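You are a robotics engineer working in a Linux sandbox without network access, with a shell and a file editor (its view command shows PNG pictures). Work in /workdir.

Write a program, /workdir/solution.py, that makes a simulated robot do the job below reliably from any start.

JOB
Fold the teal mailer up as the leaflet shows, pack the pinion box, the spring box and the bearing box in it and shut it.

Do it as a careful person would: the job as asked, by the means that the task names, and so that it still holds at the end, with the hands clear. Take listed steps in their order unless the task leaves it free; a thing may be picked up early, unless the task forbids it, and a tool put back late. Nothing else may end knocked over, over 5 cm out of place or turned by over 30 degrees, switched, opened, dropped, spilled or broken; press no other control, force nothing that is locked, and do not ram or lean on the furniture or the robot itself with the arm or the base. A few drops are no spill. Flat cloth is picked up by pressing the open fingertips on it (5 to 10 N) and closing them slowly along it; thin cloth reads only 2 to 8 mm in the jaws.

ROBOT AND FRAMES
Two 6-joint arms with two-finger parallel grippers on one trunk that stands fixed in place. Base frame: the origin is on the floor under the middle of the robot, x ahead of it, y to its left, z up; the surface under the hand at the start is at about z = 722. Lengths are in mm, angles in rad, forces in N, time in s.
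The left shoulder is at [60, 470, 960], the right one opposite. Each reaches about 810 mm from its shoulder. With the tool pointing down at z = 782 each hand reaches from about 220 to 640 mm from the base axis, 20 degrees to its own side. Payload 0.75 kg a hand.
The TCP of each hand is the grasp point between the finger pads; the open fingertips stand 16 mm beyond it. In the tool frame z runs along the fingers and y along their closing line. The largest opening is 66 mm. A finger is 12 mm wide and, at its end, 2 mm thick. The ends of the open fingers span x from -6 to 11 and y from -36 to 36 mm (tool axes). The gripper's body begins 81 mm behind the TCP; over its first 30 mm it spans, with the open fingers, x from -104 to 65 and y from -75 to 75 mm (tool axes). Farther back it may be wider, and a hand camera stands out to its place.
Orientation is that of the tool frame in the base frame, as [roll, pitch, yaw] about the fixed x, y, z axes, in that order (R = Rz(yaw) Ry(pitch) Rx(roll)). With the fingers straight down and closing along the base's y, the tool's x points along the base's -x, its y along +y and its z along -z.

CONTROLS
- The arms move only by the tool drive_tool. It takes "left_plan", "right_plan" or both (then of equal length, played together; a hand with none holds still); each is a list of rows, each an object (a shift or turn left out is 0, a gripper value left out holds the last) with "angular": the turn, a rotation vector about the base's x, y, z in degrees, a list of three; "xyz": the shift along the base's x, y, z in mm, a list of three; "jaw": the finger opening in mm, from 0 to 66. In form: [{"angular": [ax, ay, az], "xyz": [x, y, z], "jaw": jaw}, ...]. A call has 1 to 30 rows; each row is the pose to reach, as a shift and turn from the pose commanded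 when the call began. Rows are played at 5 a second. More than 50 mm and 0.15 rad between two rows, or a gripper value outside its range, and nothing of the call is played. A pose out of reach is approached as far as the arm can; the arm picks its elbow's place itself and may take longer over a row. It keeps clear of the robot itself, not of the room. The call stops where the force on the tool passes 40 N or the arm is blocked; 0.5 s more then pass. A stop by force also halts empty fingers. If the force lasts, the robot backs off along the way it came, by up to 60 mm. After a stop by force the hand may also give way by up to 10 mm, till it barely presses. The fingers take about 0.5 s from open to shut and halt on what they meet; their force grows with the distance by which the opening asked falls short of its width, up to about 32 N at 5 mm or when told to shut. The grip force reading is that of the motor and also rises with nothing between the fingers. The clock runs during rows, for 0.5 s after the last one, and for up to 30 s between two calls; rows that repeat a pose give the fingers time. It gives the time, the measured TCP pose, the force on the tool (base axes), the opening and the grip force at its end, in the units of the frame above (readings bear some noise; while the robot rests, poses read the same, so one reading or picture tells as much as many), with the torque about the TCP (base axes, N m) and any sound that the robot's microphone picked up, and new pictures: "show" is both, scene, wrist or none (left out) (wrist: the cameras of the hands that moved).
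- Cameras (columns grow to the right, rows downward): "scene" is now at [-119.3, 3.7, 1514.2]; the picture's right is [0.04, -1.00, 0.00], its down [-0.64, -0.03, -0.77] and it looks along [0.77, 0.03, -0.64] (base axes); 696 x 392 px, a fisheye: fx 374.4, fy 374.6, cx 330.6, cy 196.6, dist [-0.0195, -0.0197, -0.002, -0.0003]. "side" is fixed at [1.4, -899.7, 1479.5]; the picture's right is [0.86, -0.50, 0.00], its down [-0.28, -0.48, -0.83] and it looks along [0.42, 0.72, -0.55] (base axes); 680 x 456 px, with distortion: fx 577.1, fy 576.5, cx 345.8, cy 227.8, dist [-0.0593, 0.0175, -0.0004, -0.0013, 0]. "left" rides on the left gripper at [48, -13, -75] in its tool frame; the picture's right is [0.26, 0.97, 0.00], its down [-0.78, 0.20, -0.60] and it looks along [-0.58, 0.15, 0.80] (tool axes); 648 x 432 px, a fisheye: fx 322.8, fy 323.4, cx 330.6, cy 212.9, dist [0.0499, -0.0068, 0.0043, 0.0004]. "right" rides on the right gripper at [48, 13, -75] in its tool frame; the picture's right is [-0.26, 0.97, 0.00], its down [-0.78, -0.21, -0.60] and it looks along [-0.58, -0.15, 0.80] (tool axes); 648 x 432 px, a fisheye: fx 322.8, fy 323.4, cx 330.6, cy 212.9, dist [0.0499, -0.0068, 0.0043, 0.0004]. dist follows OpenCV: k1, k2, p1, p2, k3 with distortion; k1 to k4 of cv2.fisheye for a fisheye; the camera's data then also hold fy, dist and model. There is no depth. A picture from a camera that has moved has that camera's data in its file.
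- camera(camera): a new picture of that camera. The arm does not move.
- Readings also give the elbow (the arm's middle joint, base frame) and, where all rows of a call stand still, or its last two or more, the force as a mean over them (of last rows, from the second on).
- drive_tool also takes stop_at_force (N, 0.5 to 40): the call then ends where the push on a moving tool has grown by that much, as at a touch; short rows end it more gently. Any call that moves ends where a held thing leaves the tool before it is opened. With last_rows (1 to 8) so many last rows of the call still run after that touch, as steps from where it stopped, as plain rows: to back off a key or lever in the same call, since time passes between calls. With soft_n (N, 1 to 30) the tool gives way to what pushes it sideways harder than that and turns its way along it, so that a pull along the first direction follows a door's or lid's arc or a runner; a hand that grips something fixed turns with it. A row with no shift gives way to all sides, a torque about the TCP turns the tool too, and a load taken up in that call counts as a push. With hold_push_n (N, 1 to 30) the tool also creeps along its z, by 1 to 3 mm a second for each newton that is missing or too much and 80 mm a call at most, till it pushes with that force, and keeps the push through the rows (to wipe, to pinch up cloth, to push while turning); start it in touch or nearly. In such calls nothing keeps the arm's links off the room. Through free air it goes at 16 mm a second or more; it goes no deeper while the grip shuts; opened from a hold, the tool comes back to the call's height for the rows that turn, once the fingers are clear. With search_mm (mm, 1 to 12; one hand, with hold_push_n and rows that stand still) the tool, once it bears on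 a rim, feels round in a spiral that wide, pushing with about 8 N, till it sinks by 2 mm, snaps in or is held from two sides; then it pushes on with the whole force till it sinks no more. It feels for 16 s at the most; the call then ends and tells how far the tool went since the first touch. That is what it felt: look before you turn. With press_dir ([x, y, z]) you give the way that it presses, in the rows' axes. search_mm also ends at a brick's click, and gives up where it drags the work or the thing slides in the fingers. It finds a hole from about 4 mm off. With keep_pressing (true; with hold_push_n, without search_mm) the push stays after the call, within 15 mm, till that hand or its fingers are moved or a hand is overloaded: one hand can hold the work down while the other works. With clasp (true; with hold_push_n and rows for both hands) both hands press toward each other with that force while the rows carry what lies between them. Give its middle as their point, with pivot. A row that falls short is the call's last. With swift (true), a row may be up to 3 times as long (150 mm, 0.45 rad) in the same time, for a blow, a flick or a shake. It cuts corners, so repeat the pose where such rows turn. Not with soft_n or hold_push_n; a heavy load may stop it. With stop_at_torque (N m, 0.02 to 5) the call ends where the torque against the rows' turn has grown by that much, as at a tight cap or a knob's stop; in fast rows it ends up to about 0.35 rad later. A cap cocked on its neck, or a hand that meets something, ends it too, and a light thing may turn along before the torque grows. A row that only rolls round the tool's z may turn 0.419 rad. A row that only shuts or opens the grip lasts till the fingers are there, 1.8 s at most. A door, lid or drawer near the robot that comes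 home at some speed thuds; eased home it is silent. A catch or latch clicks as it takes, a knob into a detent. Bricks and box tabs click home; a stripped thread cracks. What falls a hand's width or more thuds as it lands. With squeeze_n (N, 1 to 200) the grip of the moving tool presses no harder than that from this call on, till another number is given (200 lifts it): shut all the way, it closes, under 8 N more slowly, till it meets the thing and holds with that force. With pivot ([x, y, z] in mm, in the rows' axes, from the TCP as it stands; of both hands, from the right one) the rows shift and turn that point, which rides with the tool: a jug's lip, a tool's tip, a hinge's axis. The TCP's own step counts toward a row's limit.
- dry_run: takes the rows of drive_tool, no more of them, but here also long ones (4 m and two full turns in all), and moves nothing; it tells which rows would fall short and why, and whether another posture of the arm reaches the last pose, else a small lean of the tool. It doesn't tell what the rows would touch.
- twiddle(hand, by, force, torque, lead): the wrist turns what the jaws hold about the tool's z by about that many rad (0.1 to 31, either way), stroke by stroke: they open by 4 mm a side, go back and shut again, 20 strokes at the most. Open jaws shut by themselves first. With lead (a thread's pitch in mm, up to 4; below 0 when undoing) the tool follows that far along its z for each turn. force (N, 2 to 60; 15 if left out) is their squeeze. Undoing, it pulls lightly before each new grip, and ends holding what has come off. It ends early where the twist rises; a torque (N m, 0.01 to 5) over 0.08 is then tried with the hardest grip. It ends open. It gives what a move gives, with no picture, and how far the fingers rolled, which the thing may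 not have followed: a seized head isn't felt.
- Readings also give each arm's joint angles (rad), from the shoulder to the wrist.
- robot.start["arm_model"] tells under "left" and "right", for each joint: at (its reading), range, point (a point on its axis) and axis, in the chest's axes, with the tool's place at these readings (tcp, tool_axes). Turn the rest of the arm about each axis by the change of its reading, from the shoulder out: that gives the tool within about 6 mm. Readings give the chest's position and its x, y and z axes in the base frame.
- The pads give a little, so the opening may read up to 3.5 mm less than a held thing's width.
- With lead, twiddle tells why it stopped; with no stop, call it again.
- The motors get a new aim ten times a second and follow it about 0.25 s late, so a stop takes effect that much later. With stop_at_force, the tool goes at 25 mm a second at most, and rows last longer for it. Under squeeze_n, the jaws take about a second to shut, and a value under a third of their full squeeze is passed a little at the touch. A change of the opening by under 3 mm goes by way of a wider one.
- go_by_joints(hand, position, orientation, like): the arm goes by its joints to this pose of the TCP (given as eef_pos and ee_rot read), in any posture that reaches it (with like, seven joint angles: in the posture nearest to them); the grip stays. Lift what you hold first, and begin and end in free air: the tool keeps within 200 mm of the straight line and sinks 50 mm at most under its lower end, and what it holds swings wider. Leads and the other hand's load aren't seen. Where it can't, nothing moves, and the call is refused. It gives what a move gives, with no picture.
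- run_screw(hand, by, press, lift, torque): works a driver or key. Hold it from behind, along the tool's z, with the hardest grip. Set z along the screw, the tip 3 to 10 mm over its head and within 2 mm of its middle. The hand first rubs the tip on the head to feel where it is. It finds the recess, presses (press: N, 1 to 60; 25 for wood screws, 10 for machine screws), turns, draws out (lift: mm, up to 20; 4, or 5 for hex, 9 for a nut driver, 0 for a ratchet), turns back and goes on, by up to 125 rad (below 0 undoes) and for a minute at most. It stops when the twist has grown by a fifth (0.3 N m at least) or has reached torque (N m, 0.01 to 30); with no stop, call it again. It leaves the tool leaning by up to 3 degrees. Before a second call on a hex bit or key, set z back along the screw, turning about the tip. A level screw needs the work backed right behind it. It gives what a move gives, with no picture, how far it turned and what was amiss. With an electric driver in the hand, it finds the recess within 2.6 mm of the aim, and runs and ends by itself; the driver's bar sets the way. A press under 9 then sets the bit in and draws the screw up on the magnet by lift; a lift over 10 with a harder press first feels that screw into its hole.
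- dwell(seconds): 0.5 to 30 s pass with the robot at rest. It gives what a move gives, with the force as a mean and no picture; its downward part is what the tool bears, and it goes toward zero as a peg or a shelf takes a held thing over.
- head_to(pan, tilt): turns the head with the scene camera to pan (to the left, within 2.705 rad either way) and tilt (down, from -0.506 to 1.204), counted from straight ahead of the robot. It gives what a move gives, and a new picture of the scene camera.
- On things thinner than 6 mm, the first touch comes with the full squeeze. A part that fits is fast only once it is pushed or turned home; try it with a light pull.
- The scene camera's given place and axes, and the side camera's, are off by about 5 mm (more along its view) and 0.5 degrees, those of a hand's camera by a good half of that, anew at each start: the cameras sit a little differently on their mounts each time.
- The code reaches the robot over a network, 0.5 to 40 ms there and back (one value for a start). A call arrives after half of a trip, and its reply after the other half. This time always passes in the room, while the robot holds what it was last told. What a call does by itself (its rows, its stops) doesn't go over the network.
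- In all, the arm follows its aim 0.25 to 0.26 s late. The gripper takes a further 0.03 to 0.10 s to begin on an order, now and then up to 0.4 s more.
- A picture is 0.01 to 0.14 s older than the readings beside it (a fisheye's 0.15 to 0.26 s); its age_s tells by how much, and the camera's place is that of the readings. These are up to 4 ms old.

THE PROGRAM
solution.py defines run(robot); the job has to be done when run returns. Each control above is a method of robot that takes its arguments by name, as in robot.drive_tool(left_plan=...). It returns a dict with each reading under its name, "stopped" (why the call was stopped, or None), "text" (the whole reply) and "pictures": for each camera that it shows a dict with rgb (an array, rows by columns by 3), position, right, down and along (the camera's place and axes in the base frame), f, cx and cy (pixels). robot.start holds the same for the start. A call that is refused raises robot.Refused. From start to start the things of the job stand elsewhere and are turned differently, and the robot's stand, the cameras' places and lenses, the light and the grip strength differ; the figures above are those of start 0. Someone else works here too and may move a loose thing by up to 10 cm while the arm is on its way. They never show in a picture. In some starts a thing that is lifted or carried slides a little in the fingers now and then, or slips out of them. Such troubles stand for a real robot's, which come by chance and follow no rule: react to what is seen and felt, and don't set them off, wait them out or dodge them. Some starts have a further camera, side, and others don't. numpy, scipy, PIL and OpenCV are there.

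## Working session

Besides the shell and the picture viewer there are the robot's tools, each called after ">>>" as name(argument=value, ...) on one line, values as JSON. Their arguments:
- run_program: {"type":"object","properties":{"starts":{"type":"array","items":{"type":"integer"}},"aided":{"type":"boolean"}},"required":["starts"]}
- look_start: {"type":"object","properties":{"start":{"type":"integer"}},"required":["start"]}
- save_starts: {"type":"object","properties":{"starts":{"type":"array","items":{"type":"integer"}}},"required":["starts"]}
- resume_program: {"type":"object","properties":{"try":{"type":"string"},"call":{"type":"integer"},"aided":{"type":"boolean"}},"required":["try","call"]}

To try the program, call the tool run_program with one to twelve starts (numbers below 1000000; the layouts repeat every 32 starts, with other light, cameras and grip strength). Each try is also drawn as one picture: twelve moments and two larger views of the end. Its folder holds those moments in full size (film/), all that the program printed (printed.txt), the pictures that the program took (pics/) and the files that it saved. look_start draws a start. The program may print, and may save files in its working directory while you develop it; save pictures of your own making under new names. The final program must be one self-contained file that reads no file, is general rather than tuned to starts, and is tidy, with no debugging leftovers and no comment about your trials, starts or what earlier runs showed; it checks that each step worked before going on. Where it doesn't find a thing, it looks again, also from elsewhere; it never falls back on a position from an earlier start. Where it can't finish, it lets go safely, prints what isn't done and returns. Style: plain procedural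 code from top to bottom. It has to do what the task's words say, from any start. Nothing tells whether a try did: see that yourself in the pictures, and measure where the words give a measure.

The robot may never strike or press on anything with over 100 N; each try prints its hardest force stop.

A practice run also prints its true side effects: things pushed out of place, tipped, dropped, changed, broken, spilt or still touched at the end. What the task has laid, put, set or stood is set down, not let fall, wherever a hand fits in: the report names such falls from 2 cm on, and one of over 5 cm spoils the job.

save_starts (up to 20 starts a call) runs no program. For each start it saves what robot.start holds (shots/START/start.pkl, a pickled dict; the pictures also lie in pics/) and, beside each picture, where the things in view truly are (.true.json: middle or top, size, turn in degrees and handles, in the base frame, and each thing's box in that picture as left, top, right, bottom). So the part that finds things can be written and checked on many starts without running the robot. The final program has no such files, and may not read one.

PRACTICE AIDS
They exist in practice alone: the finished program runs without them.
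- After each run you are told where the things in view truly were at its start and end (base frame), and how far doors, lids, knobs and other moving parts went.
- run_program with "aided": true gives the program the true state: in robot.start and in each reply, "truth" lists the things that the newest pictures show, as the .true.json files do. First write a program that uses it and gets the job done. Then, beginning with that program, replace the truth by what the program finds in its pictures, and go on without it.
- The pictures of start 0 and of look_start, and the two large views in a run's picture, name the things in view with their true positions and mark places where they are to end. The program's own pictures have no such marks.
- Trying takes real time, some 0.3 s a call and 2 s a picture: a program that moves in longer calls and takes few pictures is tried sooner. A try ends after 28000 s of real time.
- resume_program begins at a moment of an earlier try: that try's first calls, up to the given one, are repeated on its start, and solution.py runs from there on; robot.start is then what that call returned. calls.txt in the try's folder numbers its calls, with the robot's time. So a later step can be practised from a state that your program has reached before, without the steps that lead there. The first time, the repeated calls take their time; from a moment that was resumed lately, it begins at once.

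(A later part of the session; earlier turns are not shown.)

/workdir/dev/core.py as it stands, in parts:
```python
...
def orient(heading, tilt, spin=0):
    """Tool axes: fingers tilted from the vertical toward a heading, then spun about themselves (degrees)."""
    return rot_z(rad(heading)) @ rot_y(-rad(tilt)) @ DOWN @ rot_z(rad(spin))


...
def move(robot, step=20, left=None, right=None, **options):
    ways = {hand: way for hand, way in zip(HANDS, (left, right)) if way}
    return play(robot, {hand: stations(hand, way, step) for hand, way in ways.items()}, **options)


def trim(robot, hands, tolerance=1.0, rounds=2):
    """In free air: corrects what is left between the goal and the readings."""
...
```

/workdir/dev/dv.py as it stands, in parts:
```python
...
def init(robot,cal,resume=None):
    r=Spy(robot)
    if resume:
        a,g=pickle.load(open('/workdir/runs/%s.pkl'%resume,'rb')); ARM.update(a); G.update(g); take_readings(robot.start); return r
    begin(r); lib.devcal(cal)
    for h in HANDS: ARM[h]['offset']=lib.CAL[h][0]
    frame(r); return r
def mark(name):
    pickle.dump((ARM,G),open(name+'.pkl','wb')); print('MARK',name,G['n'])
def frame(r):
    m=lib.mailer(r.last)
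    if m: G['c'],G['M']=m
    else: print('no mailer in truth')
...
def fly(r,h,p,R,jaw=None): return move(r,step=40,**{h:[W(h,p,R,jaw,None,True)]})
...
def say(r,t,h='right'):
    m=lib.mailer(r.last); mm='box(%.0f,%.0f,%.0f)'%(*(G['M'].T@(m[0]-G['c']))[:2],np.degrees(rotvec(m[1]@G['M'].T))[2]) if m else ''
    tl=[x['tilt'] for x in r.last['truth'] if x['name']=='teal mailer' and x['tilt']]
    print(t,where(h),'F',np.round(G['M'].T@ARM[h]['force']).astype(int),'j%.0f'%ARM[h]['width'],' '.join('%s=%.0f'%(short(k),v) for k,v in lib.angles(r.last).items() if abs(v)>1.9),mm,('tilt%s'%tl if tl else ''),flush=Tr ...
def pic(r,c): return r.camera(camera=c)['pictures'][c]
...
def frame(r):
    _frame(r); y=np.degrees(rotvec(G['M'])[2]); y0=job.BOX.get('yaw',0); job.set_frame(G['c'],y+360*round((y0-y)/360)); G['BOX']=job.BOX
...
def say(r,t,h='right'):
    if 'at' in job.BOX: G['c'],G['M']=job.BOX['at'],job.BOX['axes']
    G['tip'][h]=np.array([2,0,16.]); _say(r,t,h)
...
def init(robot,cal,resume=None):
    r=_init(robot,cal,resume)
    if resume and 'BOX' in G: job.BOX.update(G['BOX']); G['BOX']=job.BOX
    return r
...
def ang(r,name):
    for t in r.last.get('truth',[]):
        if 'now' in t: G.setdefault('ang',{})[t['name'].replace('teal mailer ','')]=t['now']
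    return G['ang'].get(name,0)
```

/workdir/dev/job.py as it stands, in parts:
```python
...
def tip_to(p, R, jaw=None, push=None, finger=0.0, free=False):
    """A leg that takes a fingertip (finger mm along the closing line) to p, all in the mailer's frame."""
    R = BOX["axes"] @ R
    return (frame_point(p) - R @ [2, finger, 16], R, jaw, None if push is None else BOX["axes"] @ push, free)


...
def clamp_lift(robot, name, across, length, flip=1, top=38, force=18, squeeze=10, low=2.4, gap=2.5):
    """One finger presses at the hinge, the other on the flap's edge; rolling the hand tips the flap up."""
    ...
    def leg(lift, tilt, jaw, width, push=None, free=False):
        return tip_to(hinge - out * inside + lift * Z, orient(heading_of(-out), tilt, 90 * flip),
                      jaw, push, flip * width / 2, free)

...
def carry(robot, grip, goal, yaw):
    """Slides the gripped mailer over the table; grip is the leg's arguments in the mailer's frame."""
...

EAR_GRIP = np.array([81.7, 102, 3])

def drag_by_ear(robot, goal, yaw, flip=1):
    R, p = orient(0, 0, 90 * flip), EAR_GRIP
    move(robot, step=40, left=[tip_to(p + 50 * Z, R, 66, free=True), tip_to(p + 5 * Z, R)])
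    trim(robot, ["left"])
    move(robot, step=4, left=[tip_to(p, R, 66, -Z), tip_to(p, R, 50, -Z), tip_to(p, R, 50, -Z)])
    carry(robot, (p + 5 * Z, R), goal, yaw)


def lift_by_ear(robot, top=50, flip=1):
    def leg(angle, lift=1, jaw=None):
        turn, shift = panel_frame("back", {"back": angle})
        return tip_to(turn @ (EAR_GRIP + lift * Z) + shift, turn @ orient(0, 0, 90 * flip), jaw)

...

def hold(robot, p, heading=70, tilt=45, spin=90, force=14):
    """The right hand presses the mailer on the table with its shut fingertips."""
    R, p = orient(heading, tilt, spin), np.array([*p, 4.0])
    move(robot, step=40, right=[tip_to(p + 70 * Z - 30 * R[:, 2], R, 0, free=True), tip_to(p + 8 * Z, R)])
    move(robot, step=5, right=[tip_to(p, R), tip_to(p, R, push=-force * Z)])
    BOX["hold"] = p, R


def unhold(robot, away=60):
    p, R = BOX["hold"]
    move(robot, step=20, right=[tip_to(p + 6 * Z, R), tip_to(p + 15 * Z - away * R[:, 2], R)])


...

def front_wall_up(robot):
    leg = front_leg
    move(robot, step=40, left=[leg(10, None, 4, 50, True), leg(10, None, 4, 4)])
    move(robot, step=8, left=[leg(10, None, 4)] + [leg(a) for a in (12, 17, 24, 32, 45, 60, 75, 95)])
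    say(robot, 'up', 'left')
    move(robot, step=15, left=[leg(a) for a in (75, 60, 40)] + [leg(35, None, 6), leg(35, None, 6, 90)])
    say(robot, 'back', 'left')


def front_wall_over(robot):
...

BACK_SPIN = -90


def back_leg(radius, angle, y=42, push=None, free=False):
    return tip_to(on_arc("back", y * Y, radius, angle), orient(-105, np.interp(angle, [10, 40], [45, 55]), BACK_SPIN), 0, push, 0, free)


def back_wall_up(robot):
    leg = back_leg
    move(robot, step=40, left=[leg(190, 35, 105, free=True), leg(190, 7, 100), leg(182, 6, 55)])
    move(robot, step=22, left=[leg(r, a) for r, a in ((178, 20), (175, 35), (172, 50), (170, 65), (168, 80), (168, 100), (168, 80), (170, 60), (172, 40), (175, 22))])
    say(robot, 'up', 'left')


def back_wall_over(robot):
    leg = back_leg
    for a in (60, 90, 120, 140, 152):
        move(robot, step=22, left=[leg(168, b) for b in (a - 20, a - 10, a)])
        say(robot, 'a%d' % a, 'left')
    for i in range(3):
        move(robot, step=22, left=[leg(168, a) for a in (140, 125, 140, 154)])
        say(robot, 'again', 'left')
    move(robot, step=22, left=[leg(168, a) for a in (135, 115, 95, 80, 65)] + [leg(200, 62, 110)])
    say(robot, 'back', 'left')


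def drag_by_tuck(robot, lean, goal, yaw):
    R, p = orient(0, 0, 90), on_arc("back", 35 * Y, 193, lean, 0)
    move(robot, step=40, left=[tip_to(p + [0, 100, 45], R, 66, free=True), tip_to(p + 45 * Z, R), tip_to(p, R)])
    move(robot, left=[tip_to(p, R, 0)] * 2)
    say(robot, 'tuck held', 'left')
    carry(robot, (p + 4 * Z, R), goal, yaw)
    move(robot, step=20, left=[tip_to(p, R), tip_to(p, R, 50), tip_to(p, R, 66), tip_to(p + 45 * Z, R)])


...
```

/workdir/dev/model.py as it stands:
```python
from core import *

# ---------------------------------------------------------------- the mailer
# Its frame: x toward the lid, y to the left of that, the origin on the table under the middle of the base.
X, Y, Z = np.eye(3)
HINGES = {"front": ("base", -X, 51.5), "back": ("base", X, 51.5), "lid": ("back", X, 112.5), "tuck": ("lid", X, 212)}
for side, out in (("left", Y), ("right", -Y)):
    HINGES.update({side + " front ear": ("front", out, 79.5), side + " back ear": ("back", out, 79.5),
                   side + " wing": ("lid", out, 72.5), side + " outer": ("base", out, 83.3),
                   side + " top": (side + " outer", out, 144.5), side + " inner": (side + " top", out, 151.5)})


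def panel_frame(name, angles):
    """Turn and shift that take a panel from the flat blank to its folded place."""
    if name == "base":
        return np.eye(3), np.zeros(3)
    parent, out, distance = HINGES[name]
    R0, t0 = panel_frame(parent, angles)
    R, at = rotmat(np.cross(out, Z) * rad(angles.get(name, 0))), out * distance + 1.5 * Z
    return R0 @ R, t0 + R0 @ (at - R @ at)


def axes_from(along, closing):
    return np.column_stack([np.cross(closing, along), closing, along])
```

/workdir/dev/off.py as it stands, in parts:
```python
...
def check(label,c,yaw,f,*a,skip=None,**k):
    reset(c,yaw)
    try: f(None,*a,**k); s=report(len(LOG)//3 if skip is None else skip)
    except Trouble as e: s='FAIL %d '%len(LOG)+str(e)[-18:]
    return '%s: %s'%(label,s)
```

>>> run_program(starts=[7], aided=true)

```text
start 7: the program crashed; ended at 80 s after 34 calls; force stops 0; side effects: none; picture: runs/027_start7/film.png
truly, at the start (base frame, mm): teal mailer middle [361.0, 133.0, 723.0], turned -87.0 degrees; pinion box middle [329.0, -163.0, 734.0], turned -90.0 degrees; teal mailer inside top [365.0, 134.0, 725.0], turned -87.0 degrees; spring box middle [409.0, -164.0, 734.0], turned -90.0 degrees; bearing box middle [487.0, -165.0, 734.0], turned -90.0 degrees; order tray middle [409.0, -164.0, 728.0], turned -90.0 degrees; teal mailer right inner wall middle [372.0, -47.0, 723.0], turned to -0.0 degrees (shut 90.0, open 0.0); green club t-shirt middle [417.0, -344.0, 748.0], its own corners (two of the hem, then the upper outer ends) [[523.0, -395.0, 724.0], [429.0, -300.0, 724.0], [426.0, -331.0, 728.0], [461.0, -433.0, 723.0]], the middle of its top edge [351.0, -328.0, 726.0], 22% lying open; teal mailer right wall top middle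 [370.0, -14.0, 723.0], turned to -0.0 degrees (shut 90.0, open 0.0); teal mailer right outer wall middle [368.0, 20.0, 723.0], turned to -0.0 degrees (shut 90.0, open 0.0); teal mailer front wall middle [280.0, 129.0, 723.0], turned to 0.0 degrees (shut 90.0, open 0.0); teal mailer right back ear middle [448.0, 36.0, 723.0], turned to 0.0 degrees (shut 90.0, open 0.0); teal mailer right front ear middle [287.0, 27.0, 723.0], turned to -0.0 degrees (shut 90.0, open 0.0); teal mailer left front ear middle [275.0, 231.0, 723.0], turned to -0.0 degrees (shut 90.0, open 0.0); teal mailer back wall middle [443.0, 138.0, 723.0], turned to -0.0 degrees (shut 90.0, open 0.0); teal mailer left outer wall middle [355.0, 247.0, 723.0], turned to -0.0 degrees (shut 90.0, open 0.0)
truly, at the end (base frame, mm): teal mailer middle [321.0, 120.0, 723.0], turned -90.0 degrees; pinion box middle [328.0, -164.0, 734.0], turned -91.0 degrees; teal mailer inside top [325.0, 120.0, 725.0], turned -90.0 degrees; spring box middle [410.0, -164.0, 734.0], turned -91.0 degrees; bearing box middle [488.0, -164.0, 734.0], turned -91.0 degrees; teal mailer right inner wall middle [320.0, -60.0, 724.0], turned to 0.1 degrees (shut 90.0, open 0.0); teal mailer right wall top middle [320.0, -27.0, 724.0], turned to 0.2 degrees (shut 90.0, open 0.0); teal mailer left lid wing middle [459.0, 214.0, 794.0], turned to 0.2 degrees (shut 90.0, open 0.0); teal mailer right outer wall middle [320.0, 6.0, 724.0], turned to 0.2 degrees (shut 90.0, open 0.0); order tray middle [410.0, -164.0, 728.0], turned -91.0 degrees; teal mailer tuck flap middle [516.0, 119.0, 844.0], turned to 0.8 degrees (shut 90.0, open 0.0); teal mailer right back ear middle [395.0, 17.0, 742.0], turned to -0.3 degrees (shut 90.0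, open 0.0); teal mailer right front ear middle [240.0, 18.0, 724.0], turned to 1.3 degrees (shut 90.0, open 0.0); teal mailer lid middle [458.0, 119.0, 794.0], turned to 0.8 degrees (shut 90.0, open 0.0); teal mailer left back ear middle [392.0, 222.0, 746.0], turned to 15.0 degrees (shut 90.0, open 0.0); teal mailer right lid wing middle [457.0, 25.0, 795.0], turned to 1.3 degrees (shut 90.0, open 0.0)
truly, parts that move: teal mailer right inner wall turns from 90 (shut) to 0 (open) degrees: -0 at the start, -0 to 0.1 on the way, 0.1 at the end; teal mailer right wall top turns from 90 (shut) to 0 (open) degrees: -0 at the start, -0 to 0.2 on the way, 0.2 at the end; teal mailer right outer wall turns from 90 (shut) to 0 (open) degrees: -0 at the start, -0 to 2.4 on the way, 0.2 at the end; teal mailer front wall turns from 90 (shut) to 0 (open) degrees: 0 at the start, 0 to 0.1 on the way, 0.1 at the end; teal mailer right back ear turns from 90 (shut) to 0 (open) degrees: 0 at the start, -0.3 to 1.8 on the way, -0.3 at the end; teal mailer right front ear turns from 90 (shut) to 0 (open) degrees: -0 at the start, -0 to 1.8 on the way, 1.3 at the end; teal mailer left front ear turns from 90 (shut) to 0 (open) degrees: -0 at the start, -0 to 0.1 on the way, 0.1 at the end; teal mailer back wall turns from 90 (shut) to 0 (open) degrees: -0 at the start, -0 to 58.7 on the way, 39.3 at the end
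rolled [76.1 97.7 18.6] F [-4  6 18] j46 LBE=43 box(0,0,-0) 
ear [ 79.9 101.3  64.7] F [ 8 -6 -5] j60 LBE=18 box(4,-6,-0) 
dragged [ 82.3 101.2   9.5] F [ 8 -5 -6] j53 LBE=15 box(1,-0,0) tilt[1]
hold [  0.5 -73.4   3.5] F [ -6 -10  20] j0 LBE=15 ROW=2 box(0,0,0) tilt[2]
lifted [ 68.6 101.9  26.2] F [ 2 -1  3] j53 LBE=15 BW=48 box(0,1,0) 
let go [ 51.7 100.3  81. ] F [ 5 -6 -6] j66 LBE=15 BW=16 box(1,1,-1) 
up [160.9  50.1 130.8] F [-10   4   1] j0 lid=3 BW=59 box(3,-0,-2) 
MARK a 24
a90 [ 54.2  49.8 172.1] F [ 9 -4 -2] j0 LBE=15 box(-6,-5,0) 
a120 [-31.6  49.5 149.4] F [ 7 -3 -3] j0 LBE=15 BW=39 box(-6,-5,0) 
a140 [-76.   51.2 109.6] F [2 0 4] j0  box(-6,-5,0) 
a152 [-97.   50.8  80.6] F [ 3 -1  5] j0  box(-6,-5,0) 
again [-100.3   49.    75.4] F [2 0 1] j0  box(-6,-5,0) 
again [-101.4   51.4   76.6] F [2 0 5] j0  box(-6,-5,0) 
again [-99.1  50.3  77. ] F [ 2 -1  4] j0  box(-6,-5,0) 
back [145.5 109.  178.8] F [ 0 -1 -6] j0 LBE=15 box(-6,-5,0) 
MARK b 34
Traceback (most recent call last):
  File "solution.py", line 14, in run
    drag_by_tuck(r,ang(r,'back wall'),(385,130),-3); say(r,'moved',h); frame(r); mark('c')
    ~~~~~~~~~~~~^^^^^^^^^^^^^^^^^^^^^^^^^^^^^^^^^^^
  File "/workdir/dev/job.py", line 161, in drag_by_tuck
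    move(robot, step=40, left=[tip_to(p + [0, 100, 45], R, 66, free=True), tip_to(p + 45 * Z, R), tip_to(p, R)])
    ~~~~^^^^^^^^^^^^^^^^^^^^^^^^^^^^^^^^^^^^^^^^^^^^^^^^^^^^^^^^^^^^^^^^^^^^^^^^^^^^^^^^^^^^^^^^^^^^^^^^^^^^^^^^
  File "/workdir/dev/core.py", line 191, in move
    return play(robot, {hand: stations(hand, way, step) for hand, way in ways.items()}, **options)
                              ~~~~~~~~^^^^^^^^^^^^^^^^^
  File "/workdir/dev/core.py", line 144, in stations
    q = q0 + (q1 - q0) * t if free else joints_for(hand, P0 + (P1 - P0) * t, rotmat(turn * t) @ R0, q)
                                        ~~~~~~~~~~^^^^^^^^^^^^^^^^^^^^^^^^^^^^^^^^^^^^^^^^^^^^^^^^^^^^
  File "/workdir/dev/core.py", line 124, in joints_for
    raise Trouble("the %s hand cannot reach %s" % (hand, np.round(P)))
core.Trouble: the left hand cannot reach [566. 153. 762.]
```

```bash
cd /workdir; python3 - <<'E'
s=open('dev/job.py').read()
s=s.replace("def back_leg(radius, angle, y=50,","def back_leg(radius, angle, y=42,").replace("orient(-105, 40, BACK_SPIN)","orient(-105, np.interp(angle, [10, 40], [45, 55]), BACK_SPIN)")
s=s.replace("(168, 80), (170, 60), (170, 50))]","(168, 80), (170, 60), (172, 40), (175, 22))]")
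s=s.replace("""    for a in (90, 120, 140, 152):""","""    for a in (60, 90, 120, 140, 152):""")
s=s.replace("[leg(190, 35, 105, free=True), leg(190, 7, 100), leg(180, 8)]","[leg(190, 35, 105, free=True), leg(190, 7, 100), leg(182, 6, 55)]")
open('dev/job.py','w').write(s)
E
cat > /tmp/t.py <<'E'
import sys; sys.path.insert(0,'/workdir/dev')
from off import *
from job import *
for c,y in (((325,110),5),((325,215),5),((345,110),5),((345,215),5)):
    def op(r): back_wall_up(r); back_wall_over(r)
    print(c,check('b',c,y,op,skip=8),check('t',c,y,drag_by_tuck,70,(385,c[1]),-3))
E
python3 /tmp/t.py; grep -n MARK runs/027_start7/printed.txt; head -20 runs/027_start7/calls.txt | tr '\n' ';'
cat > solution.py <<'E'
import sys; sys.path.insert(0,'/workdir/dev')
from dv import *
from job import *
from dv import say
def run(robot):
    r=init(robot,7); h='left'
    fly(r,'right',[0,-330,200],orient(70,20,0)); r.head_to(pan=0.2,tilt=0.95); frame(r)
    clamp_lift(r,'left back ear',[77,0,0],49.5); say(r,'ear',h); frame(r)
    drag_by_ear(r,(330,130),5); say(r,'dragged',h)
    hold(r,(0,-72),75,45,90); say(r,'hold')
    lift_by_ear(r); frame(r); mark('0')
    back_wall_up(r); unhold(r); frame(r); hold(r,(0,-175),75,45,90); frame(r); mark('a')
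    back_wall_over(r); unhold(r); pic(r,'side'); frame(r); mark('b')
    drag_by_tuck(r,ang(r,'back wall'),(385,130),-3); say(r,'moved',h); frame(r); mark('c')
    move(r,step=40,left=[tip_to([-40,100,240],orient(0,0,90))])
    hold(r,(0,-72),80,45,90)
    clamp_lift(r,'front',[0,58,0],61,top=35); say(r,'front',h); frame(r); mark('d')
    front_wall_up(r); unhold(r); frame(r); hold(r,(0,-175),80,45,90)
    front_wall_over(r); pic(r,'side'); frame(r); mark('e')
E
```

```text
(325, 110) b: lim0.18 q5 0.84 tab32 deck1 dq0.12 t: lim0.41 q5 1.34 tab274 deck184 dq0.14
(325, 215) b: lim0.24 q5 0.96 tab32 deck1 dq0.13 t: lim0.68 q5 1.22 tab274 deck184 dq0.12
(345, 110) b: lim0.11 q5 0.86 tab32 deck21 dq0.12 t: lim0.41 q5 1.37 tab274 deck195 dq0.15
(345, 215) b: lim0.17 q5 0.96 tab32 deck21 dq0.12 t: lim0.68 q5 1.25 tab274 deck195 dq0.12
8:MARK a 24
17:MARK b 34
1 3.4 s drive_tool;2 4.8 s head_to;3 11.4 s drive_tool;4 12.1 s drive_tool;5 12.8 s drive_tool;6 13.5 s drive_tool;7 14.8 s drive_tool;8 15.7 s drive_tool;9 18.2 s drive_tool;10 20.7 s drive_tool;11 24.6 s drive_tool;12 25.3 s drive_tool;13 26.0 s drive_tool;14 27.6 s drive_tool;15 30.5 s drive_tool;16 34.4 s drive_tool;17 35.7 s drive_tool;18 38.5 s drive_tool;19 41.6 s drive_tool;20 46.1 s drive_tool;
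```

>>> run_program(starts=[7], aided=true)

```text
start 7: the program crashed; ended at 84 s after 37 calls; force stops 0; side effects: mailer on the floor; picture: runs/028_start7/film.png
truly, at the start (base frame, mm): teal mailer middle [361.0, 133.0, 723.0], turned -87.0 degrees; pinion box middle [329.0, -163.0, 734.0], turned -90.0 degrees; teal mailer inside top [365.0, 134.0, 725.0], turned -87.0 degrees; spring box middle [409.0, -164.0, 734.0], turned -90.0 degrees; bearing box middle [487.0, -165.0, 734.0], turned -90.0 degrees; order tray middle [409.0, -164.0, 728.0], turned -90.0 degrees; teal mailer right inner wall middle [372.0, -47.0, 723.0], turned to -0.0 degrees (shut 90.0, open 0.0); green club t-shirt middle [417.0, -344.0, 748.0], its own corners (two of the hem, then the upper outer ends) [[523.0, -395.0, 724.0], [429.0, -300.0, 724.0], [426.0, -331.0, 728.0], [461.0, -433.0, 723.0]], the middle of its top edge [351.0, -328.0, 726.0], 22% lying open; teal mailer right wall top middle [370.0, -14.0, 723.0], turned to -0.0 degrees (shut 90.0, open 0.0); teal mailer right outer wall middle [368.0, 20.0, 723.0], turned to -0.0 degrees (shut 90.0, open 0.0); teal mailer front wall middle [280.0, 129.0, 723.0], turned to 0.0 degrees (shut 90.0, open 0.0); teal mailer right back ear middle [448.0, 36.0, 723.0], turned to 0.0 degrees (shut 90.0, open 0.0); teal mailer right front ear middle [287.0, 27.0, 723.0], turned to -0.0 degrees (shut 90.0, open 0.0); teal mailer left front ear middle [275.0, 231.0, 723.0], turned to -0.0 degrees (shut 90.0, open 0.0); teal mailer back wall middle [443.0, 138.0, 723.0], turned to -0.0 degrees (shut 90.0, open 0.0); teal mailer left outer wall middle [355.0, 247.0, 723.0], turned to -0.0 degrees (shut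 90.0, open 0.0)
truly, at the end (base frame, mm): teal mailer middle [338.0, 116.0, 35.0], turned -51.0 degrees; pinion box middle [329.0, -163.0, 734.0], turned -90.0 degrees; spring box middle [410.0, -164.0, 734.0], turned -90.0 degrees; bearing box middle [488.0, -164.0, 734.0], turned -90.0 degrees; order tray middle [410.0, -164.0, 728.0], turned -90.0 degrees; green club t-shirt middle [417.0, -344.0, 748.0], its own corners (two of the hem, then the upper outer ends) [[523.0, -395.0, 724.0], [429.0, -300.0, 724.0], [426.0, -331.0, 728.0], [461.0, -433.0, 723.0]], the middle of its top edge [351.0, -328.0, 726.0], 22% lying open; mailer leaflet middle [805.0, 98.0, 855.0], turned -88.0 degrees; orange club t-shirt middle [413.0, 513.0, 748.0], its own corners (two of the hem, then the upper outer ends) [[307.0, 565.0, 724.0], [401.0, 470.0, 724.0], [404.0, 501.0, 728.0], [369.0, 602.0, 723.0]], the middle of its top edge [479.0, 498.0, 726.0], 22% lying open; folded blue t-shirt middle [685.0, -333.0, 732.0], turned -91.0 degrees; folded blue t-shirt middle [687.0, -336.0, 753.0], turned -89.0 degrees
truly, parts that move: teal mailer right inner wall turns from 90 (shut) to 0 (open) degrees: -0 at the start, -1.7 to 2.2 on the way, -1.2 at the end; teal mailer right wall top turns from 90 (shut) to 0 (open) degrees: -0 at the start, -2.1 to 2 on the way, -1.2 at the end; teal mailer right outer wall turns from 90 (shut) to 0 (open) degrees: -0 at the start, -6.4 to 2.5 on the way, -0.3 at the end; teal mailer front wall turns from 90 (shut) to 0 (open) degrees: 0 at the start, 0 to 0.4 on the way, 0.4 at the end; teal mailer right back ear turns from 90 (shut) to 0 (open) degrees: 0 at the start, 0 to 1.8 on the way, 1.3 at the end; teal mailer right front ear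 turns from 90 (shut) to 0 (open) degrees: -0 at the start, -0 to 2.8 on the way, 1.3 at the end; teal mailer left front ear turns from 90 (shut) to 0 (open) degrees: -0 at the start, -0 to -0 on the way, 0 at the end; teal mailer back wall turns from 90 (shut) to 0 (open) degrees: -0 at the start, -0.1 to 62.8 on the way, 38.6 at the end
  26.6] F [ 1 -2  3] j53 LBE=16 BW=49 box(1,1,0) 
let go [ 52.  101.5  81.3] F [ 5 -6 -6] j66 LBE=16 BW=17 box(2,1,-1) 
MARK 0 19
up [212.3  42.1  67.5] F [-13   5   2] j0 BW=40 box(2,-0,-1) 
MARK a 24
a60 [136.7  41.8 146.8] F [11 -3 -5] j0 RFE=3 LBE=16 box(-19,-8,1) tilt[6]
a90 [ 52.7  42.8 170.8] F [ 9 -2 -4] j0 RIW=2 RWT=2 ROW=2 RFE=3 LBE=16 box(-68,-26,16) tilt[8]
a120 [-33.1  41.  149.5] F [ 8 -3 -5] j0 lid=3 BW=60 box(-128,-41,35) tilt[5]
a140 [-78.2  41.9 110.3] F [3 1 2] j0 lid=3 BW=63 LBE=16 box(-139,-49,39) tilt[5]
a152 [-85.   40.4  95.8] F [ 4 11 21] j0 lid=21 TF=-18 ROW=-4 BW=55 LBE=16 box(-139,-49,39) tilt[7]
again [-91.3  41.9  82.6] F [ 5  5 10] j0 lid=39 RWT=-2 LLW=-6 ROW=-6 TF=-41 BW=49 LBE=16 box(-139,-49,39) tilt[7]
again [-94.7  41.4  83.3] F [ 5  4 10] j0 lid=35 RWT=-2 LLW=-7 ROW=-4 TF=-37 BW=52 LBE=16 box(-139,-49,39) tilt[7]
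again [-93.3  41.6  82.2] F [ 6  3 10] j0 lid=39 RWT=-2 LLW=-8 TF=-46 ROW=-6 BW=50 LBE=16 box(-139,-49,38) tilt[8]
back [145.  109.1 178.5] F [-1 -1 -6] j0 RWT=-2 ROW=-2 TF=-17 BW=41 lid=16 box(-139,-49,39) tilt[6]
MARK b 35
tuck held [243.2  33.8   3.1] F [-6  6  3] j0  box(154,30,40) tilt[16]
Traceback (most recent call last):
  File "solution.py", line 14, in run
    drag_by_tuck(r,ang(r,'back wall'),(385,130),-3); say(r,'moved',h); frame(r); mark('c')
    ~~~~~~~~~~~~^^^^^^^^^^^^^^^^^^^^^^^^^^^^^^^^^^^
  File "/workdir/dev/job.py", line 164, in drag_by_tuck
    carry(robot, (p + 4 * Z, R), goal, yaw)
    ~~~~~^^^^^^^^^^^^^^^^^^^^^^^^^^^^^^^^^^
  File "/workdir/dev/job.py", line 49, in carry
    move(robot, step=14, left=way)
    ~~~~^^^^^^^^^^^^^^^^^^^^^^^^^^
  File "/workdir/dev/core.py", line 191, in move
    return play(robot, {hand: stations(hand, way, step) for hand, way in ways.items()}, **options)
                              ~~~~~~~~^^^^^^^^^^^^^^^^^
  File "/workdir/dev/core.py", line 144, in stations
    q = q0 + (q1 - q0) * t if free else joints_for(hand, P0 + (P1 - P0) * t, rotmat(turn * t) @ R0, q)
                                        ~~~~~~~~~~^^^^^^^^^^^^^^^^^^^^^^^^^^^^^^^^^^^^^^^^^^^^^^^^^^^^
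  File "/workdir/dev/core.py", line 124, in joints_for
    raise Trouble("the %s hand cannot reach %s" % (hand, np.round(P)))
core.Trouble: the left hand cannot reach [555. 138. 744.]
```

```bash
cd /workdir
python3 - <<'E'
s=open('dev/job.py').read()
a=s.index('def back_wall_up'); b=s.index('def drag_by_tuck')
s=s[:a]+'''def back_wall(robot):
    leg = back_leg
    move(robot, step=40, left=[leg(190, 35, 105, free=True), leg(190, 7, 100), leg(182, 6, 55)])
    move(robot, step=22, left=[leg(r, a) for r, a in ((178, 20), (175, 35), (172, 50), (170, 65), (168, 80), (168, 100))])
    say(robot, 'up', 'left')
    for a in (120, 140, 152):
        move(robot, step=22, left=[leg(168, b) for b in (a - 10, a)])
        say(robot, 'a%d' % a, 'left')
    for i in range(3):
        move(robot, step=22, left=[leg(168, a) for a in (140, 125, 140, 154)])
        say(robot, 'again', 'left')
    move(robot, step=22, left=[leg(168, a) for a in (135, 115, 95, 80, 65, 55)] + [leg(200, 55, 110)])
    say(robot, 'back', 'left')


'''+s[b:]
a=s.index('def front_wall_up'); b=s.index('BACK_SPIN =')
s=s[:a]+'''def front_wall(robot):
    leg = front_leg
    move(robot, step=40, left=[leg(10, None, 4, 50, True), leg(10, None, 4, 4)])
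    move(robot, step=8, left=[leg(10, None, 4)] + [leg(a) for a in (12, 17, 24, 32, 45, 60, 75, 95)])
    say(robot, 'up', 'left')
    move(robot, step=12, left=[leg(a) for a in (120, 135, 143)] + [leg(143, [2, 0, -3])])
    say(robot, 'over', 'left')
    for i in range(3):
        move(robot, step=12, left=[leg(a) for a in (128, 115, 130, 143)] + [leg(143, [2, 0, -3])])
        say(robot, 'again', 'left')
    move(robot, step=15, left=[leg(a) for a in (120, 95, 75, 60)] + [leg(60, None, 5, 70)])
    say(robot, 'back', 'left')


'''+s[b:]
s=s.replace("spin=90, force=14)","spin=90, force=18)")
open('dev/job.py','w').write(s)
E
cat > solution.py <<'E'
import sys; sys.path.insert(0,'/workdir/dev')
from dv import *
from job import *
from dv import say
def run(robot):
    r=init(robot,7); h='left'
    fly(r,'right',[0,-330,200],orient(70,20,0)); r.head_to(pan=0.2,tilt=0.95); frame(r)
    clamp_lift(r,'left back ear',[77,0,0],49.5); say(r,'ear',h); frame(r)
    drag_by_ear(r,(330,130),5); say(r,'dragged',h)
    hold(r,(-20,-75),70,45,90); say(r,'hold')
    lift_by_ear(r); frame(r); mark('a')
    back_wall(r); unhold(r); pic(r,'side'); frame(r); mark('b')
    assert ang(r,'back wall')>55
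    drag_by_tuck(r,ang(r,'back wall'),(385,130),-3); say(r,'moved',h); frame(r); mark('c')
    move(r,step=40,left=[tip_to([-40,100,240],orient(0,0,90))])
    clamp_lift(r,'front',[0,58,0],61,top=35); say(r,'front',h); frame(r); mark('d')
    hold(r,(20,-75),85,45,90); frame(r)
    front_wall(r); pic(r,'side'); frame(r); mark('e')
E
```

```text
(no output)
```

>>> run_program(starts=[7], aided=true)

```text
start 7: the program crashed; ended at 38 s after 18 calls; force stops 0; side effects: mailer is still touched; picture: runs/029_start7/film.png
truly, at the start (base frame, mm): teal mailer middle [361.0, 133.0, 723.0], turned -87.0 degrees; pinion box middle [329.0, -163.0, 734.0], turned -90.0 degrees; teal mailer inside top [365.0, 134.0, 725.0], turned -87.0 degrees; spring box middle [409.0, -164.0, 734.0], turned -90.0 degrees; bearing box middle [487.0, -165.0, 734.0], turned -90.0 degrees; order tray middle [409.0, -164.0, 728.0], turned -90.0 degrees; teal mailer right inner wall middle [372.0, -47.0, 723.0], turned to -0.0 degrees (shut 90.0, open 0.0); green club t-shirt middle [417.0, -344.0, 748.0], its own corners (two of the hem, then the upper outer ends) [[523.0, -395.0, 724.0], [429.0, -300.0, 724.0], [426.0, -331.0, 728.0], [461.0, -433.0, 723.0]], the middle of its top edge [351.0, -328.0, 726.0], 22% lying open; teal mailer right wall top middle [370.0, -14.0, 723.0], turned to -0.0 degrees (shut 90.0, open 0.0); teal mailer right outer wall middle [368.0, 20.0, 723.0], turned to -0.0 degrees (shut 90.0, open 0.0); teal mailer front wall middle [280.0, 129.0, 723.0], turned to 0.0 degrees (shut 90.0, open 0.0); teal mailer right back ear middle [448.0, 36.0, 723.0], turned to 0.0 degrees (shut 90.0, open 0.0); teal mailer right front ear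 middle [287.0, 27.0, 723.0], turned to -0.0 degrees (shut 90.0, open 0.0); teal mailer left front ear middle [275.0, 231.0, 723.0], turned to -0.0 degrees (shut 90.0, open 0.0); teal mailer back wall middle [443.0, 138.0, 723.0], turned to -0.0 degrees (shut 90.0, open 0.0); teal mailer left outer wall middle [355.0, 247.0, 723.0], turned to -0.0 degrees (shut 90.0, open 0.0)
truly, at the end (base frame, mm): teal mailer middle [330.0, 132.0, 723.0], turned -87.0 degrees; pinion box middle [329.0, -163.0, 734.0], turned -90.0 degrees; teal mailer inside top [334.0, 133.0, 725.0], turned -87.0 degrees; spring box middle [409.0, -164.0, 734.0], turned -90.0 degrees; bearing box middle [487.0, -165.0, 734.0], turned -90.0 degrees; teal mailer left back ear middle [404.0, 239.0, 729.0], turned to 13.7 degrees (shut 90.0, open 0.0); teal mailer right outer wall middle [337.0, 19.0, 724.0], turned to 0.7 degrees (shut 90.0, open 0.0); teal mailer right front ear middle [256.0, 25.0, 724.0], turned to 1.4 degrees (shut 90.0, open 0.0); teal mailer right wall top middle [339.0, -15.0, 724.0], turned to 0.1 degrees (shut 90.0, open 0.0); teal mailer left outer wall middle [323.0, 246.0, 723.0], turned to 0.0 degrees (shut 90.0, open 0.0); teal mailer left wall top middle [321.0, 280.0, 724.0], turned to -0.0 degrees (shut 90.0, open 0.0); teal mailer left lid wing middle [486.0, 236.0, 724.0], turned to 0.3 degrees (shut 90.0, open 0.0); teal mailer right inner wall middle [341.0, -48.0, 725.0], turned to 0.0 degrees (shut 90.0, open 0.0); teal mailer back wall middle [412.0, 137.0, 723.0], turned to -0.0 degrees (shut 90.0, open 0.0); teal mailer right back ear middle [416.0, 35.0, 724.0], turned to 1.4 degrees (shut 90.0, open 0.0); teal mailer front wall middle [248.0, 127.0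, 724.0], turned to 0.1 degrees (shut 90.0, open 0.0)
truly, parts that move: teal mailer right inner wall turns from 90 (shut) to 0 (open) degrees: -0 at the start, -0 to -0 on the way, 0 at the end; teal mailer right wall top turns from 90 (shut) to 0 (open) degrees: -0 at the start, -0 to 0.1 on the way, 0.1 at the end; teal mailer right outer wall turns from 90 (shut) to 0 (open) degrees: -0 at the start, -0 to 1.3 on the way, 0.7 at the end; teal mailer front wall turns from 90 (shut) to 0 (open) degrees: 0 at the start, 0 to 0.1 on the way, 0.1 at the end; teal mailer right back ear turns from 90 (shut) to 0 (open) degrees: 0 at the start, 0 to 1.4 on the way, 1.4 at the end; teal mailer right front ear turns from 90 (shut) to 0 (open) degrees: -0 at the start, -0 to 1.5 on the way, 1.4 at the end; teal mailer left front ear turns from 90 (shut) to 0 (open) degrees: -0 at the start, -0 to -0 on the way, 0 at the end; teal mailer back wall turns from 90 (shut) to 0 (open) degrees: -0 at the start, -0.2 to 0.1 on the way, -0 at the end
rolled [76.6 97.1 18.8] F [-5  5 18] j47 LBE=43 box(0,0,-0) 
ear [ 79.3 101.   65.2] F [ 9 -6 -4] j60 LBE=17 box(3,-5,-0) 
dragged [82.9 98.8  9.2] F [ 7 -5 -6] j54 LBE=14 box(0,2,-1) tilt[1]
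hold [-20.9 -74.6   3.1] F [ -7 -10  23] j0 LBE=15 box(-1,2,-1) tilt[1]
Traceback (most recent call last):
  File "solution.py", line 11, in run
    lift_by_ear(r); frame(r); mark('a')
    ~~~~~~~~~~~^^^
  File "/workdir/dev/job.py", line 72, in lift_by_ear
    move(robot, step=10, left=[leg(a) for a in np.linspace(0, top, 6)])
    ~~~~^^^^^^^^^^^^^^^^^^^^^^^^^^^^^^^^^^^^^^^^^^^^^^^^^^^^^^^^^^^^^^^
  File "/workdir/dev/core.py", line 191, in move
    return play(robot, {hand: stations(hand, way, step) for hand, way in ways.items()}, **options)
  File "/workdir/dev/core.py", line 185, in play
    raise Trouble(reply["stopped"] or [l for l in reply["text"].split("\n") if "out of reach" in l][0])
core.Trouble: stopped in row 7 (left hand): the held thing left the tool; the commanded pose is now the measured one
```

```bash
cd /workdir; python3 - <<'E'
s=open('dev/job.py').read()
a=s.index('EAR_GRIP ='); b=s.index('def hold(')
s=s[:a]+'''EAR_GRIP, EAR_HAND = np.array([81.7, 102, 1.8]), orient(180, 2.5, -90)


def take_ear(robot):
    R, p = EAR_HAND, EAR_GRIP
    move(robot, step=40, left=[tip_to(p + 40 * Z, R, 66, free=True), tip_to(p + 7 * Z, R)])
    trim(robot, ["left"])
    move(robot, step=4, left=[tip_to(p, R, 66, -2 * Z), tip_to(p, R, 46, -2 * Z), tip_to(p, R, 46, -2 * Z)], squeeze_n=20)
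    say(robot, 'ear held', 'left')


def drag_by_ear(robot, goal, yaw):
    R, p = EAR_HAND, EAR_GRIP
    take_ear(robot)
    carry(robot, (p + 4 * Z, R), goal, yaw)
    say(robot, 'carried', 'left')
    move(robot, step=20, left=[tip_to(p + 2 * Z, R), tip_to(p + 2 * Z, R, 66), tip_to(p + 2 * Z, R, 66), tip_to(p + 40 * Z, R)])


def lift_by_ear(robot, top=50):
    def leg(angle, lift=1, jaw=None):
        turn, shift = panel_frame("back", {"back": angle})
        return tip_to(turn @ (EAR_GRIP + lift * Z) + shift, turn @ EAR_HAND, jaw)

    take_ear(robot)
    move(robot, step=10, left=[leg(a) for a in np.linspace(0, top, 6)])
    say(robot, 'lifted', 'left')
    move(robot, step=12, left=[leg(top * 0.7), leg(top * 0.45), leg(top * 0.45, 2, 66), leg(top * 0.45, 2, 66), leg(top * 0.45, 70)], squeeze_n=200)
    say(robot, 'let go', 'left')


'''+s[b:]
open('dev/job.py','w').write(s)
E
python3 -c "
import sys; sys.path.insert(0,'dev')
from job import *
print(np.round(EAR_HAND,2)); print(np.round(orient(0,0,90),2)); print(np.round(orient(0,2.5,90),2))"
```

```text
[[ 0.    1.   -0.04]
 [ 1.   -0.    0.  ]
 [-0.   -0.04 -1.  ]]
[[-0.  1.  0.]
 [ 1.  0.  0.]
 [ 0.  0. -1.]]
[[-0.    1.    0.04]
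 [ 1.    0.    0.  ]
 [-0.    0.04 -1.  ]]
```

```bash
cd /workdir; python3 - <<'E'
s=open('solution.py').read()
s=s.replace("say(r,'dragged',h)\n","say(r,'dragged',h); frame(r)\n").replace("say(r,'hold')\n","say(r,'hold'); frame(r)\n")
open('solution.py','w').write(s)
E
```

```text
(no output)
```

>>> run_program(starts=[7], aided=true)

```text
start 7: the program crashed; ended at 87 s after 39 calls; force stops 0; side effects: none; picture: runs/030_start7/film.png
truly, at the start (base frame, mm): teal mailer middle [361.0, 133.0, 723.0], turned -87.0 degrees; pinion box middle [329.0, -163.0, 734.0], turned -90.0 degrees; teal mailer inside top [365.0, 134.0, 725.0], turned -87.0 degrees; spring box middle [409.0, -164.0, 734.0], turned -90.0 degrees; bearing box middle [487.0, -165.0, 734.0], turned -90.0 degrees; order tray middle [409.0, -164.0, 728.0], turned -90.0 degrees; teal mailer right inner wall middle [372.0, -47.0, 723.0], turned to -0.0 degrees (shut 90.0, open 0.0); green club t-shirt middle [417.0, -344.0, 748.0], its own corners (two of the hem, then the upper outer ends) [[523.0, -395.0, 724.0], [429.0, -300.0, 724.0], [426.0, -331.0, 728.0], [461.0, -433.0, 723.0]], the middle of its top edge [351.0, -328.0, 726.0], 22% lying open; teal mailer right wall top middle [370.0, -14.0, 723.0], turned to -0.0 degrees (shut 90.0, open 0.0); teal mailer right outer wall middle [368.0, 20.0, 723.0], turned to -0.0 degrees (shut 90.0, open 0.0); teal mailer front wall middle [280.0, 129.0, 723.0], turned to 0.0 degrees (shut 90.0, open 0.0); teal mailer right back ear middle [448.0, 36.0, 723.0], turned to 0.0 degrees (shut 90.0, open 0.0); teal mailer right front ear middle [287.0, 27.0, 723.0], turned to -0.0 degrees (shut 90.0, open 0.0); teal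 mailer left front ear middle [275.0, 231.0, 723.0], turned to -0.0 degrees (shut 90.0, open 0.0); teal mailer back wall middle [443.0, 138.0, 723.0], turned to -0.0 degrees (shut 90.0, open 0.0); teal mailer left outer wall middle [355.0, 247.0, 723.0], turned to -0.0 degrees (shut 90.0, open 0.0)
truly, at the end (base frame, mm): teal mailer middle [273.0, 165.0, 724.0], turned -94.0 degrees; pinion box middle [329.0, -163.0, 734.0], turned -90.0 degrees; teal mailer inside top [277.0, 165.0, 725.0], turned -94.0 degrees; spring box middle [409.0, -164.0, 734.0], turned -90.0 degrees; bearing box middle [487.0, -165.0, 734.0], turned -90.0 degrees; teal mailer right back ear middle [332.0, 58.0, 748.0], turned to 0.1 degrees (shut 90.0, open 0.0); teal mailer right wall top middle [262.0, 18.0, 724.0], turned to 0.0 degrees (shut 90.0, open 0.0); teal mailer right inner wall middle [260.0, -15.0, 724.0], turned to 0.0 degrees (shut 90.0, open 0.0); teal mailer right lid wing middle [355.0, 70.0, 828.0], turned to -40.7 degrees (shut 90.0, open 0.0); teal mailer right outer wall middle [265.0, 52.0, 724.0], turned to 0.4 degrees (shut 90.0, open 0.0); teal mailer left front ear middle [200.0, 273.0, 724.0], turned to 0.2 degrees (shut 90.0, open 0.0); teal mailer front wall middle [191.0, 171.0, 724.0], turned to 0.2 degrees (shut 90.0, open 0.0); teal mailer left lid wing middle [354.0, 254.0, 825.0], turned to 0.6 degrees (shut 90.0, open 0.0); teal mailer tuck flap middle [334.0, 161.0, 901.0], turned to 1.4 degrees (shut 90.0, open 0.0); teal mailer left outer wall middle [281.0, 279.0, 724.0], turned to -0.0 degrees (shut 90.0, open 0.0); teal mailer lid middle [347.0, 160.0, 825.0], turned to 40.1 degrees (shut 90.0, open 0.0)
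truly, parts that move: teal mailer right inner wall turns from 90 (shut) to 0 (open) degrees: -0 at the start, -0 to -0 on the way, 0 at the end; teal mailer right wall top turns from 90 (shut) to 0 (open) degrees: -0 at the start, -0 to -0 on the way, 0 at the end; teal mailer right outer wall turns from 90 (shut) to 0 (open) degrees: -0 at the start, -0 to 1.6 on the way, 0.4 at the end; teal mailer front wall turns from 90 (shut) to 0 (open) degrees: 0 at the start, 0 to 0.2 on the way, 0.2 at the end; teal mailer right back ear turns from 90 (shut) to 0 (open) degrees: 0 at the start, 0 to 0.3 on the way, 0.1 at the end; teal mailer right front ear turns from 90 (shut) to 0 (open) degrees: -0 at the start, -0 to 1.4 on the way, 1.3 at the end; teal mailer left front ear turns from 90 (shut) to 0 (open) degrees: -0 at the start, -0 to 0.2 on the way, 0.2 at the end; teal mailer back wall turns from 90 (shut) to 0 (open) degrees: -0 at the start, -0.1 to 111.6 on the way, 59.2 at the end
9 19.3] F [-7  8 21] j49 LBE=47 box(1,-0,-0) 
ear [ 76.9 101.   62.7] F [ 8 -7 -4] j59 LBE=19 box(3,-8,-1) 
ear held [ 83.2 101.1   2.1] F [-7  4  6] j53 LBE=18 box(2,-0,0) 
carried [ 82.1 100.7   6.2] F [ 9 -6 -6] j53 LBE=17 box(0,0,0) tilt[1]
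dragged [ 82.4 100.2  45.2] F [ 8 -5 -5] j66 LBE=17 box(0,0,0) 
hold [-20.5 -74.2   3. ] F [-4 -7 22] j0 LBE=17 box(1,-0,0) 
ear held [ 81.8 102.4   1.7] F [-2  1  7] j53 LBE=17 box(0,0,-1) 
lifted [ 70.7 102.1  24.4] F [ 2 -2  5] j53 LBE=16 BW=49 box(-1,0,0) 
let go [ 54.5 100.7  78.8] F [ 5 -4 -6] j66 LBE=16 box(1,-0,-1) 
MARK a 22
up [ 28.8  43.1 167.9] F [ 9 -3 -3] j0 lid=9 BW=97 box(2,-0,-2) 
a120 [-20.8  43.2 153.4] F [10 -2 -2] j0 TF=2 lid=14 RLW=-12 BW=109 box(-3,2,1) tilt[1]
a140 [-66.1  43.1 112. ] F [6 0 5] j0 lid=40 RLW=-79 BW=112 box(-11,5,6) tilt[1]
a152 [-93.8  41.5  83.1] F [ 4 -2  5] j0 RLW=-87 lid=56 box(-11,5,6) tilt[1]
again [-96.4  41.4  76.6] F [ 3 -1  6] j0 TF=4 RLW=-72 lid=70 box(-11,5,6) 
again [-97.2  42.5  77.3] F [3 0 5] j0 RLW=-72 lid=70 box(-11,5,6) 
again [-97.4  42.4  76.2] F [ 2 -1  5] j0 TF=2 RLW=-72 lid=71 box(-11,5,6) 
back [169.9 110.8 164.4] F [-1 -1 -5] j0 RLW=-71 lid=71 BW=103 box(-11,5,6) 
MARK b 33
tuck held [151.5  33.5 165.4] F [1 0 3] j0 RLW=-41 lid=40 BW=59 LBE=15 box(0,0,0) 
moved [150.4  35.8 211.7] F [-16   9  -4] j66 RLW=-41 lid=40 BW=59 box(-114,29,-1) 
MARK c 37
Traceback (most recent call last):
  File "solution.py", line 16, in run
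    clamp_lift(r,'front',[0,58,0],61,top=35); say(r,'front',h); frame(r); mark('d')
    ~~~~~~~~~~^^^^^^^^^^^^^^^^^^^^^^^^^^^^^^
  File "/workdir/dev/job.py", line 30, in clamp_lift
    move(robot, step=40, left=[leg(70, level, span, span, None, True), leg(6, level, span, span)])
    ~~~~^^^^^^^^^^^^^^^^^^^^^^^^^^^^^^^^^^^^^^^^^^^^^^^^^^^^^^^^^^^^^^^^^^^^^^^^^^^^^^^^^^^^^^^^^^
  File "/workdir/dev/core.py", line 191, in move
    return play(robot, {hand: stations(hand, way, step) for hand, way in ways.items()}, **options)
  File "/workdir/dev/core.py", line 185, in play
    raise Trouble(reply["stopped"] or [l for l in reply["text"].split("\n") if "out of reach" in l][0])
core.Trouble: left hand out of reach, approached as far as the arm can: row 5 (row 5: the arm would meet the robot's body; short by 16.0 mm and 0.0 rad)
```

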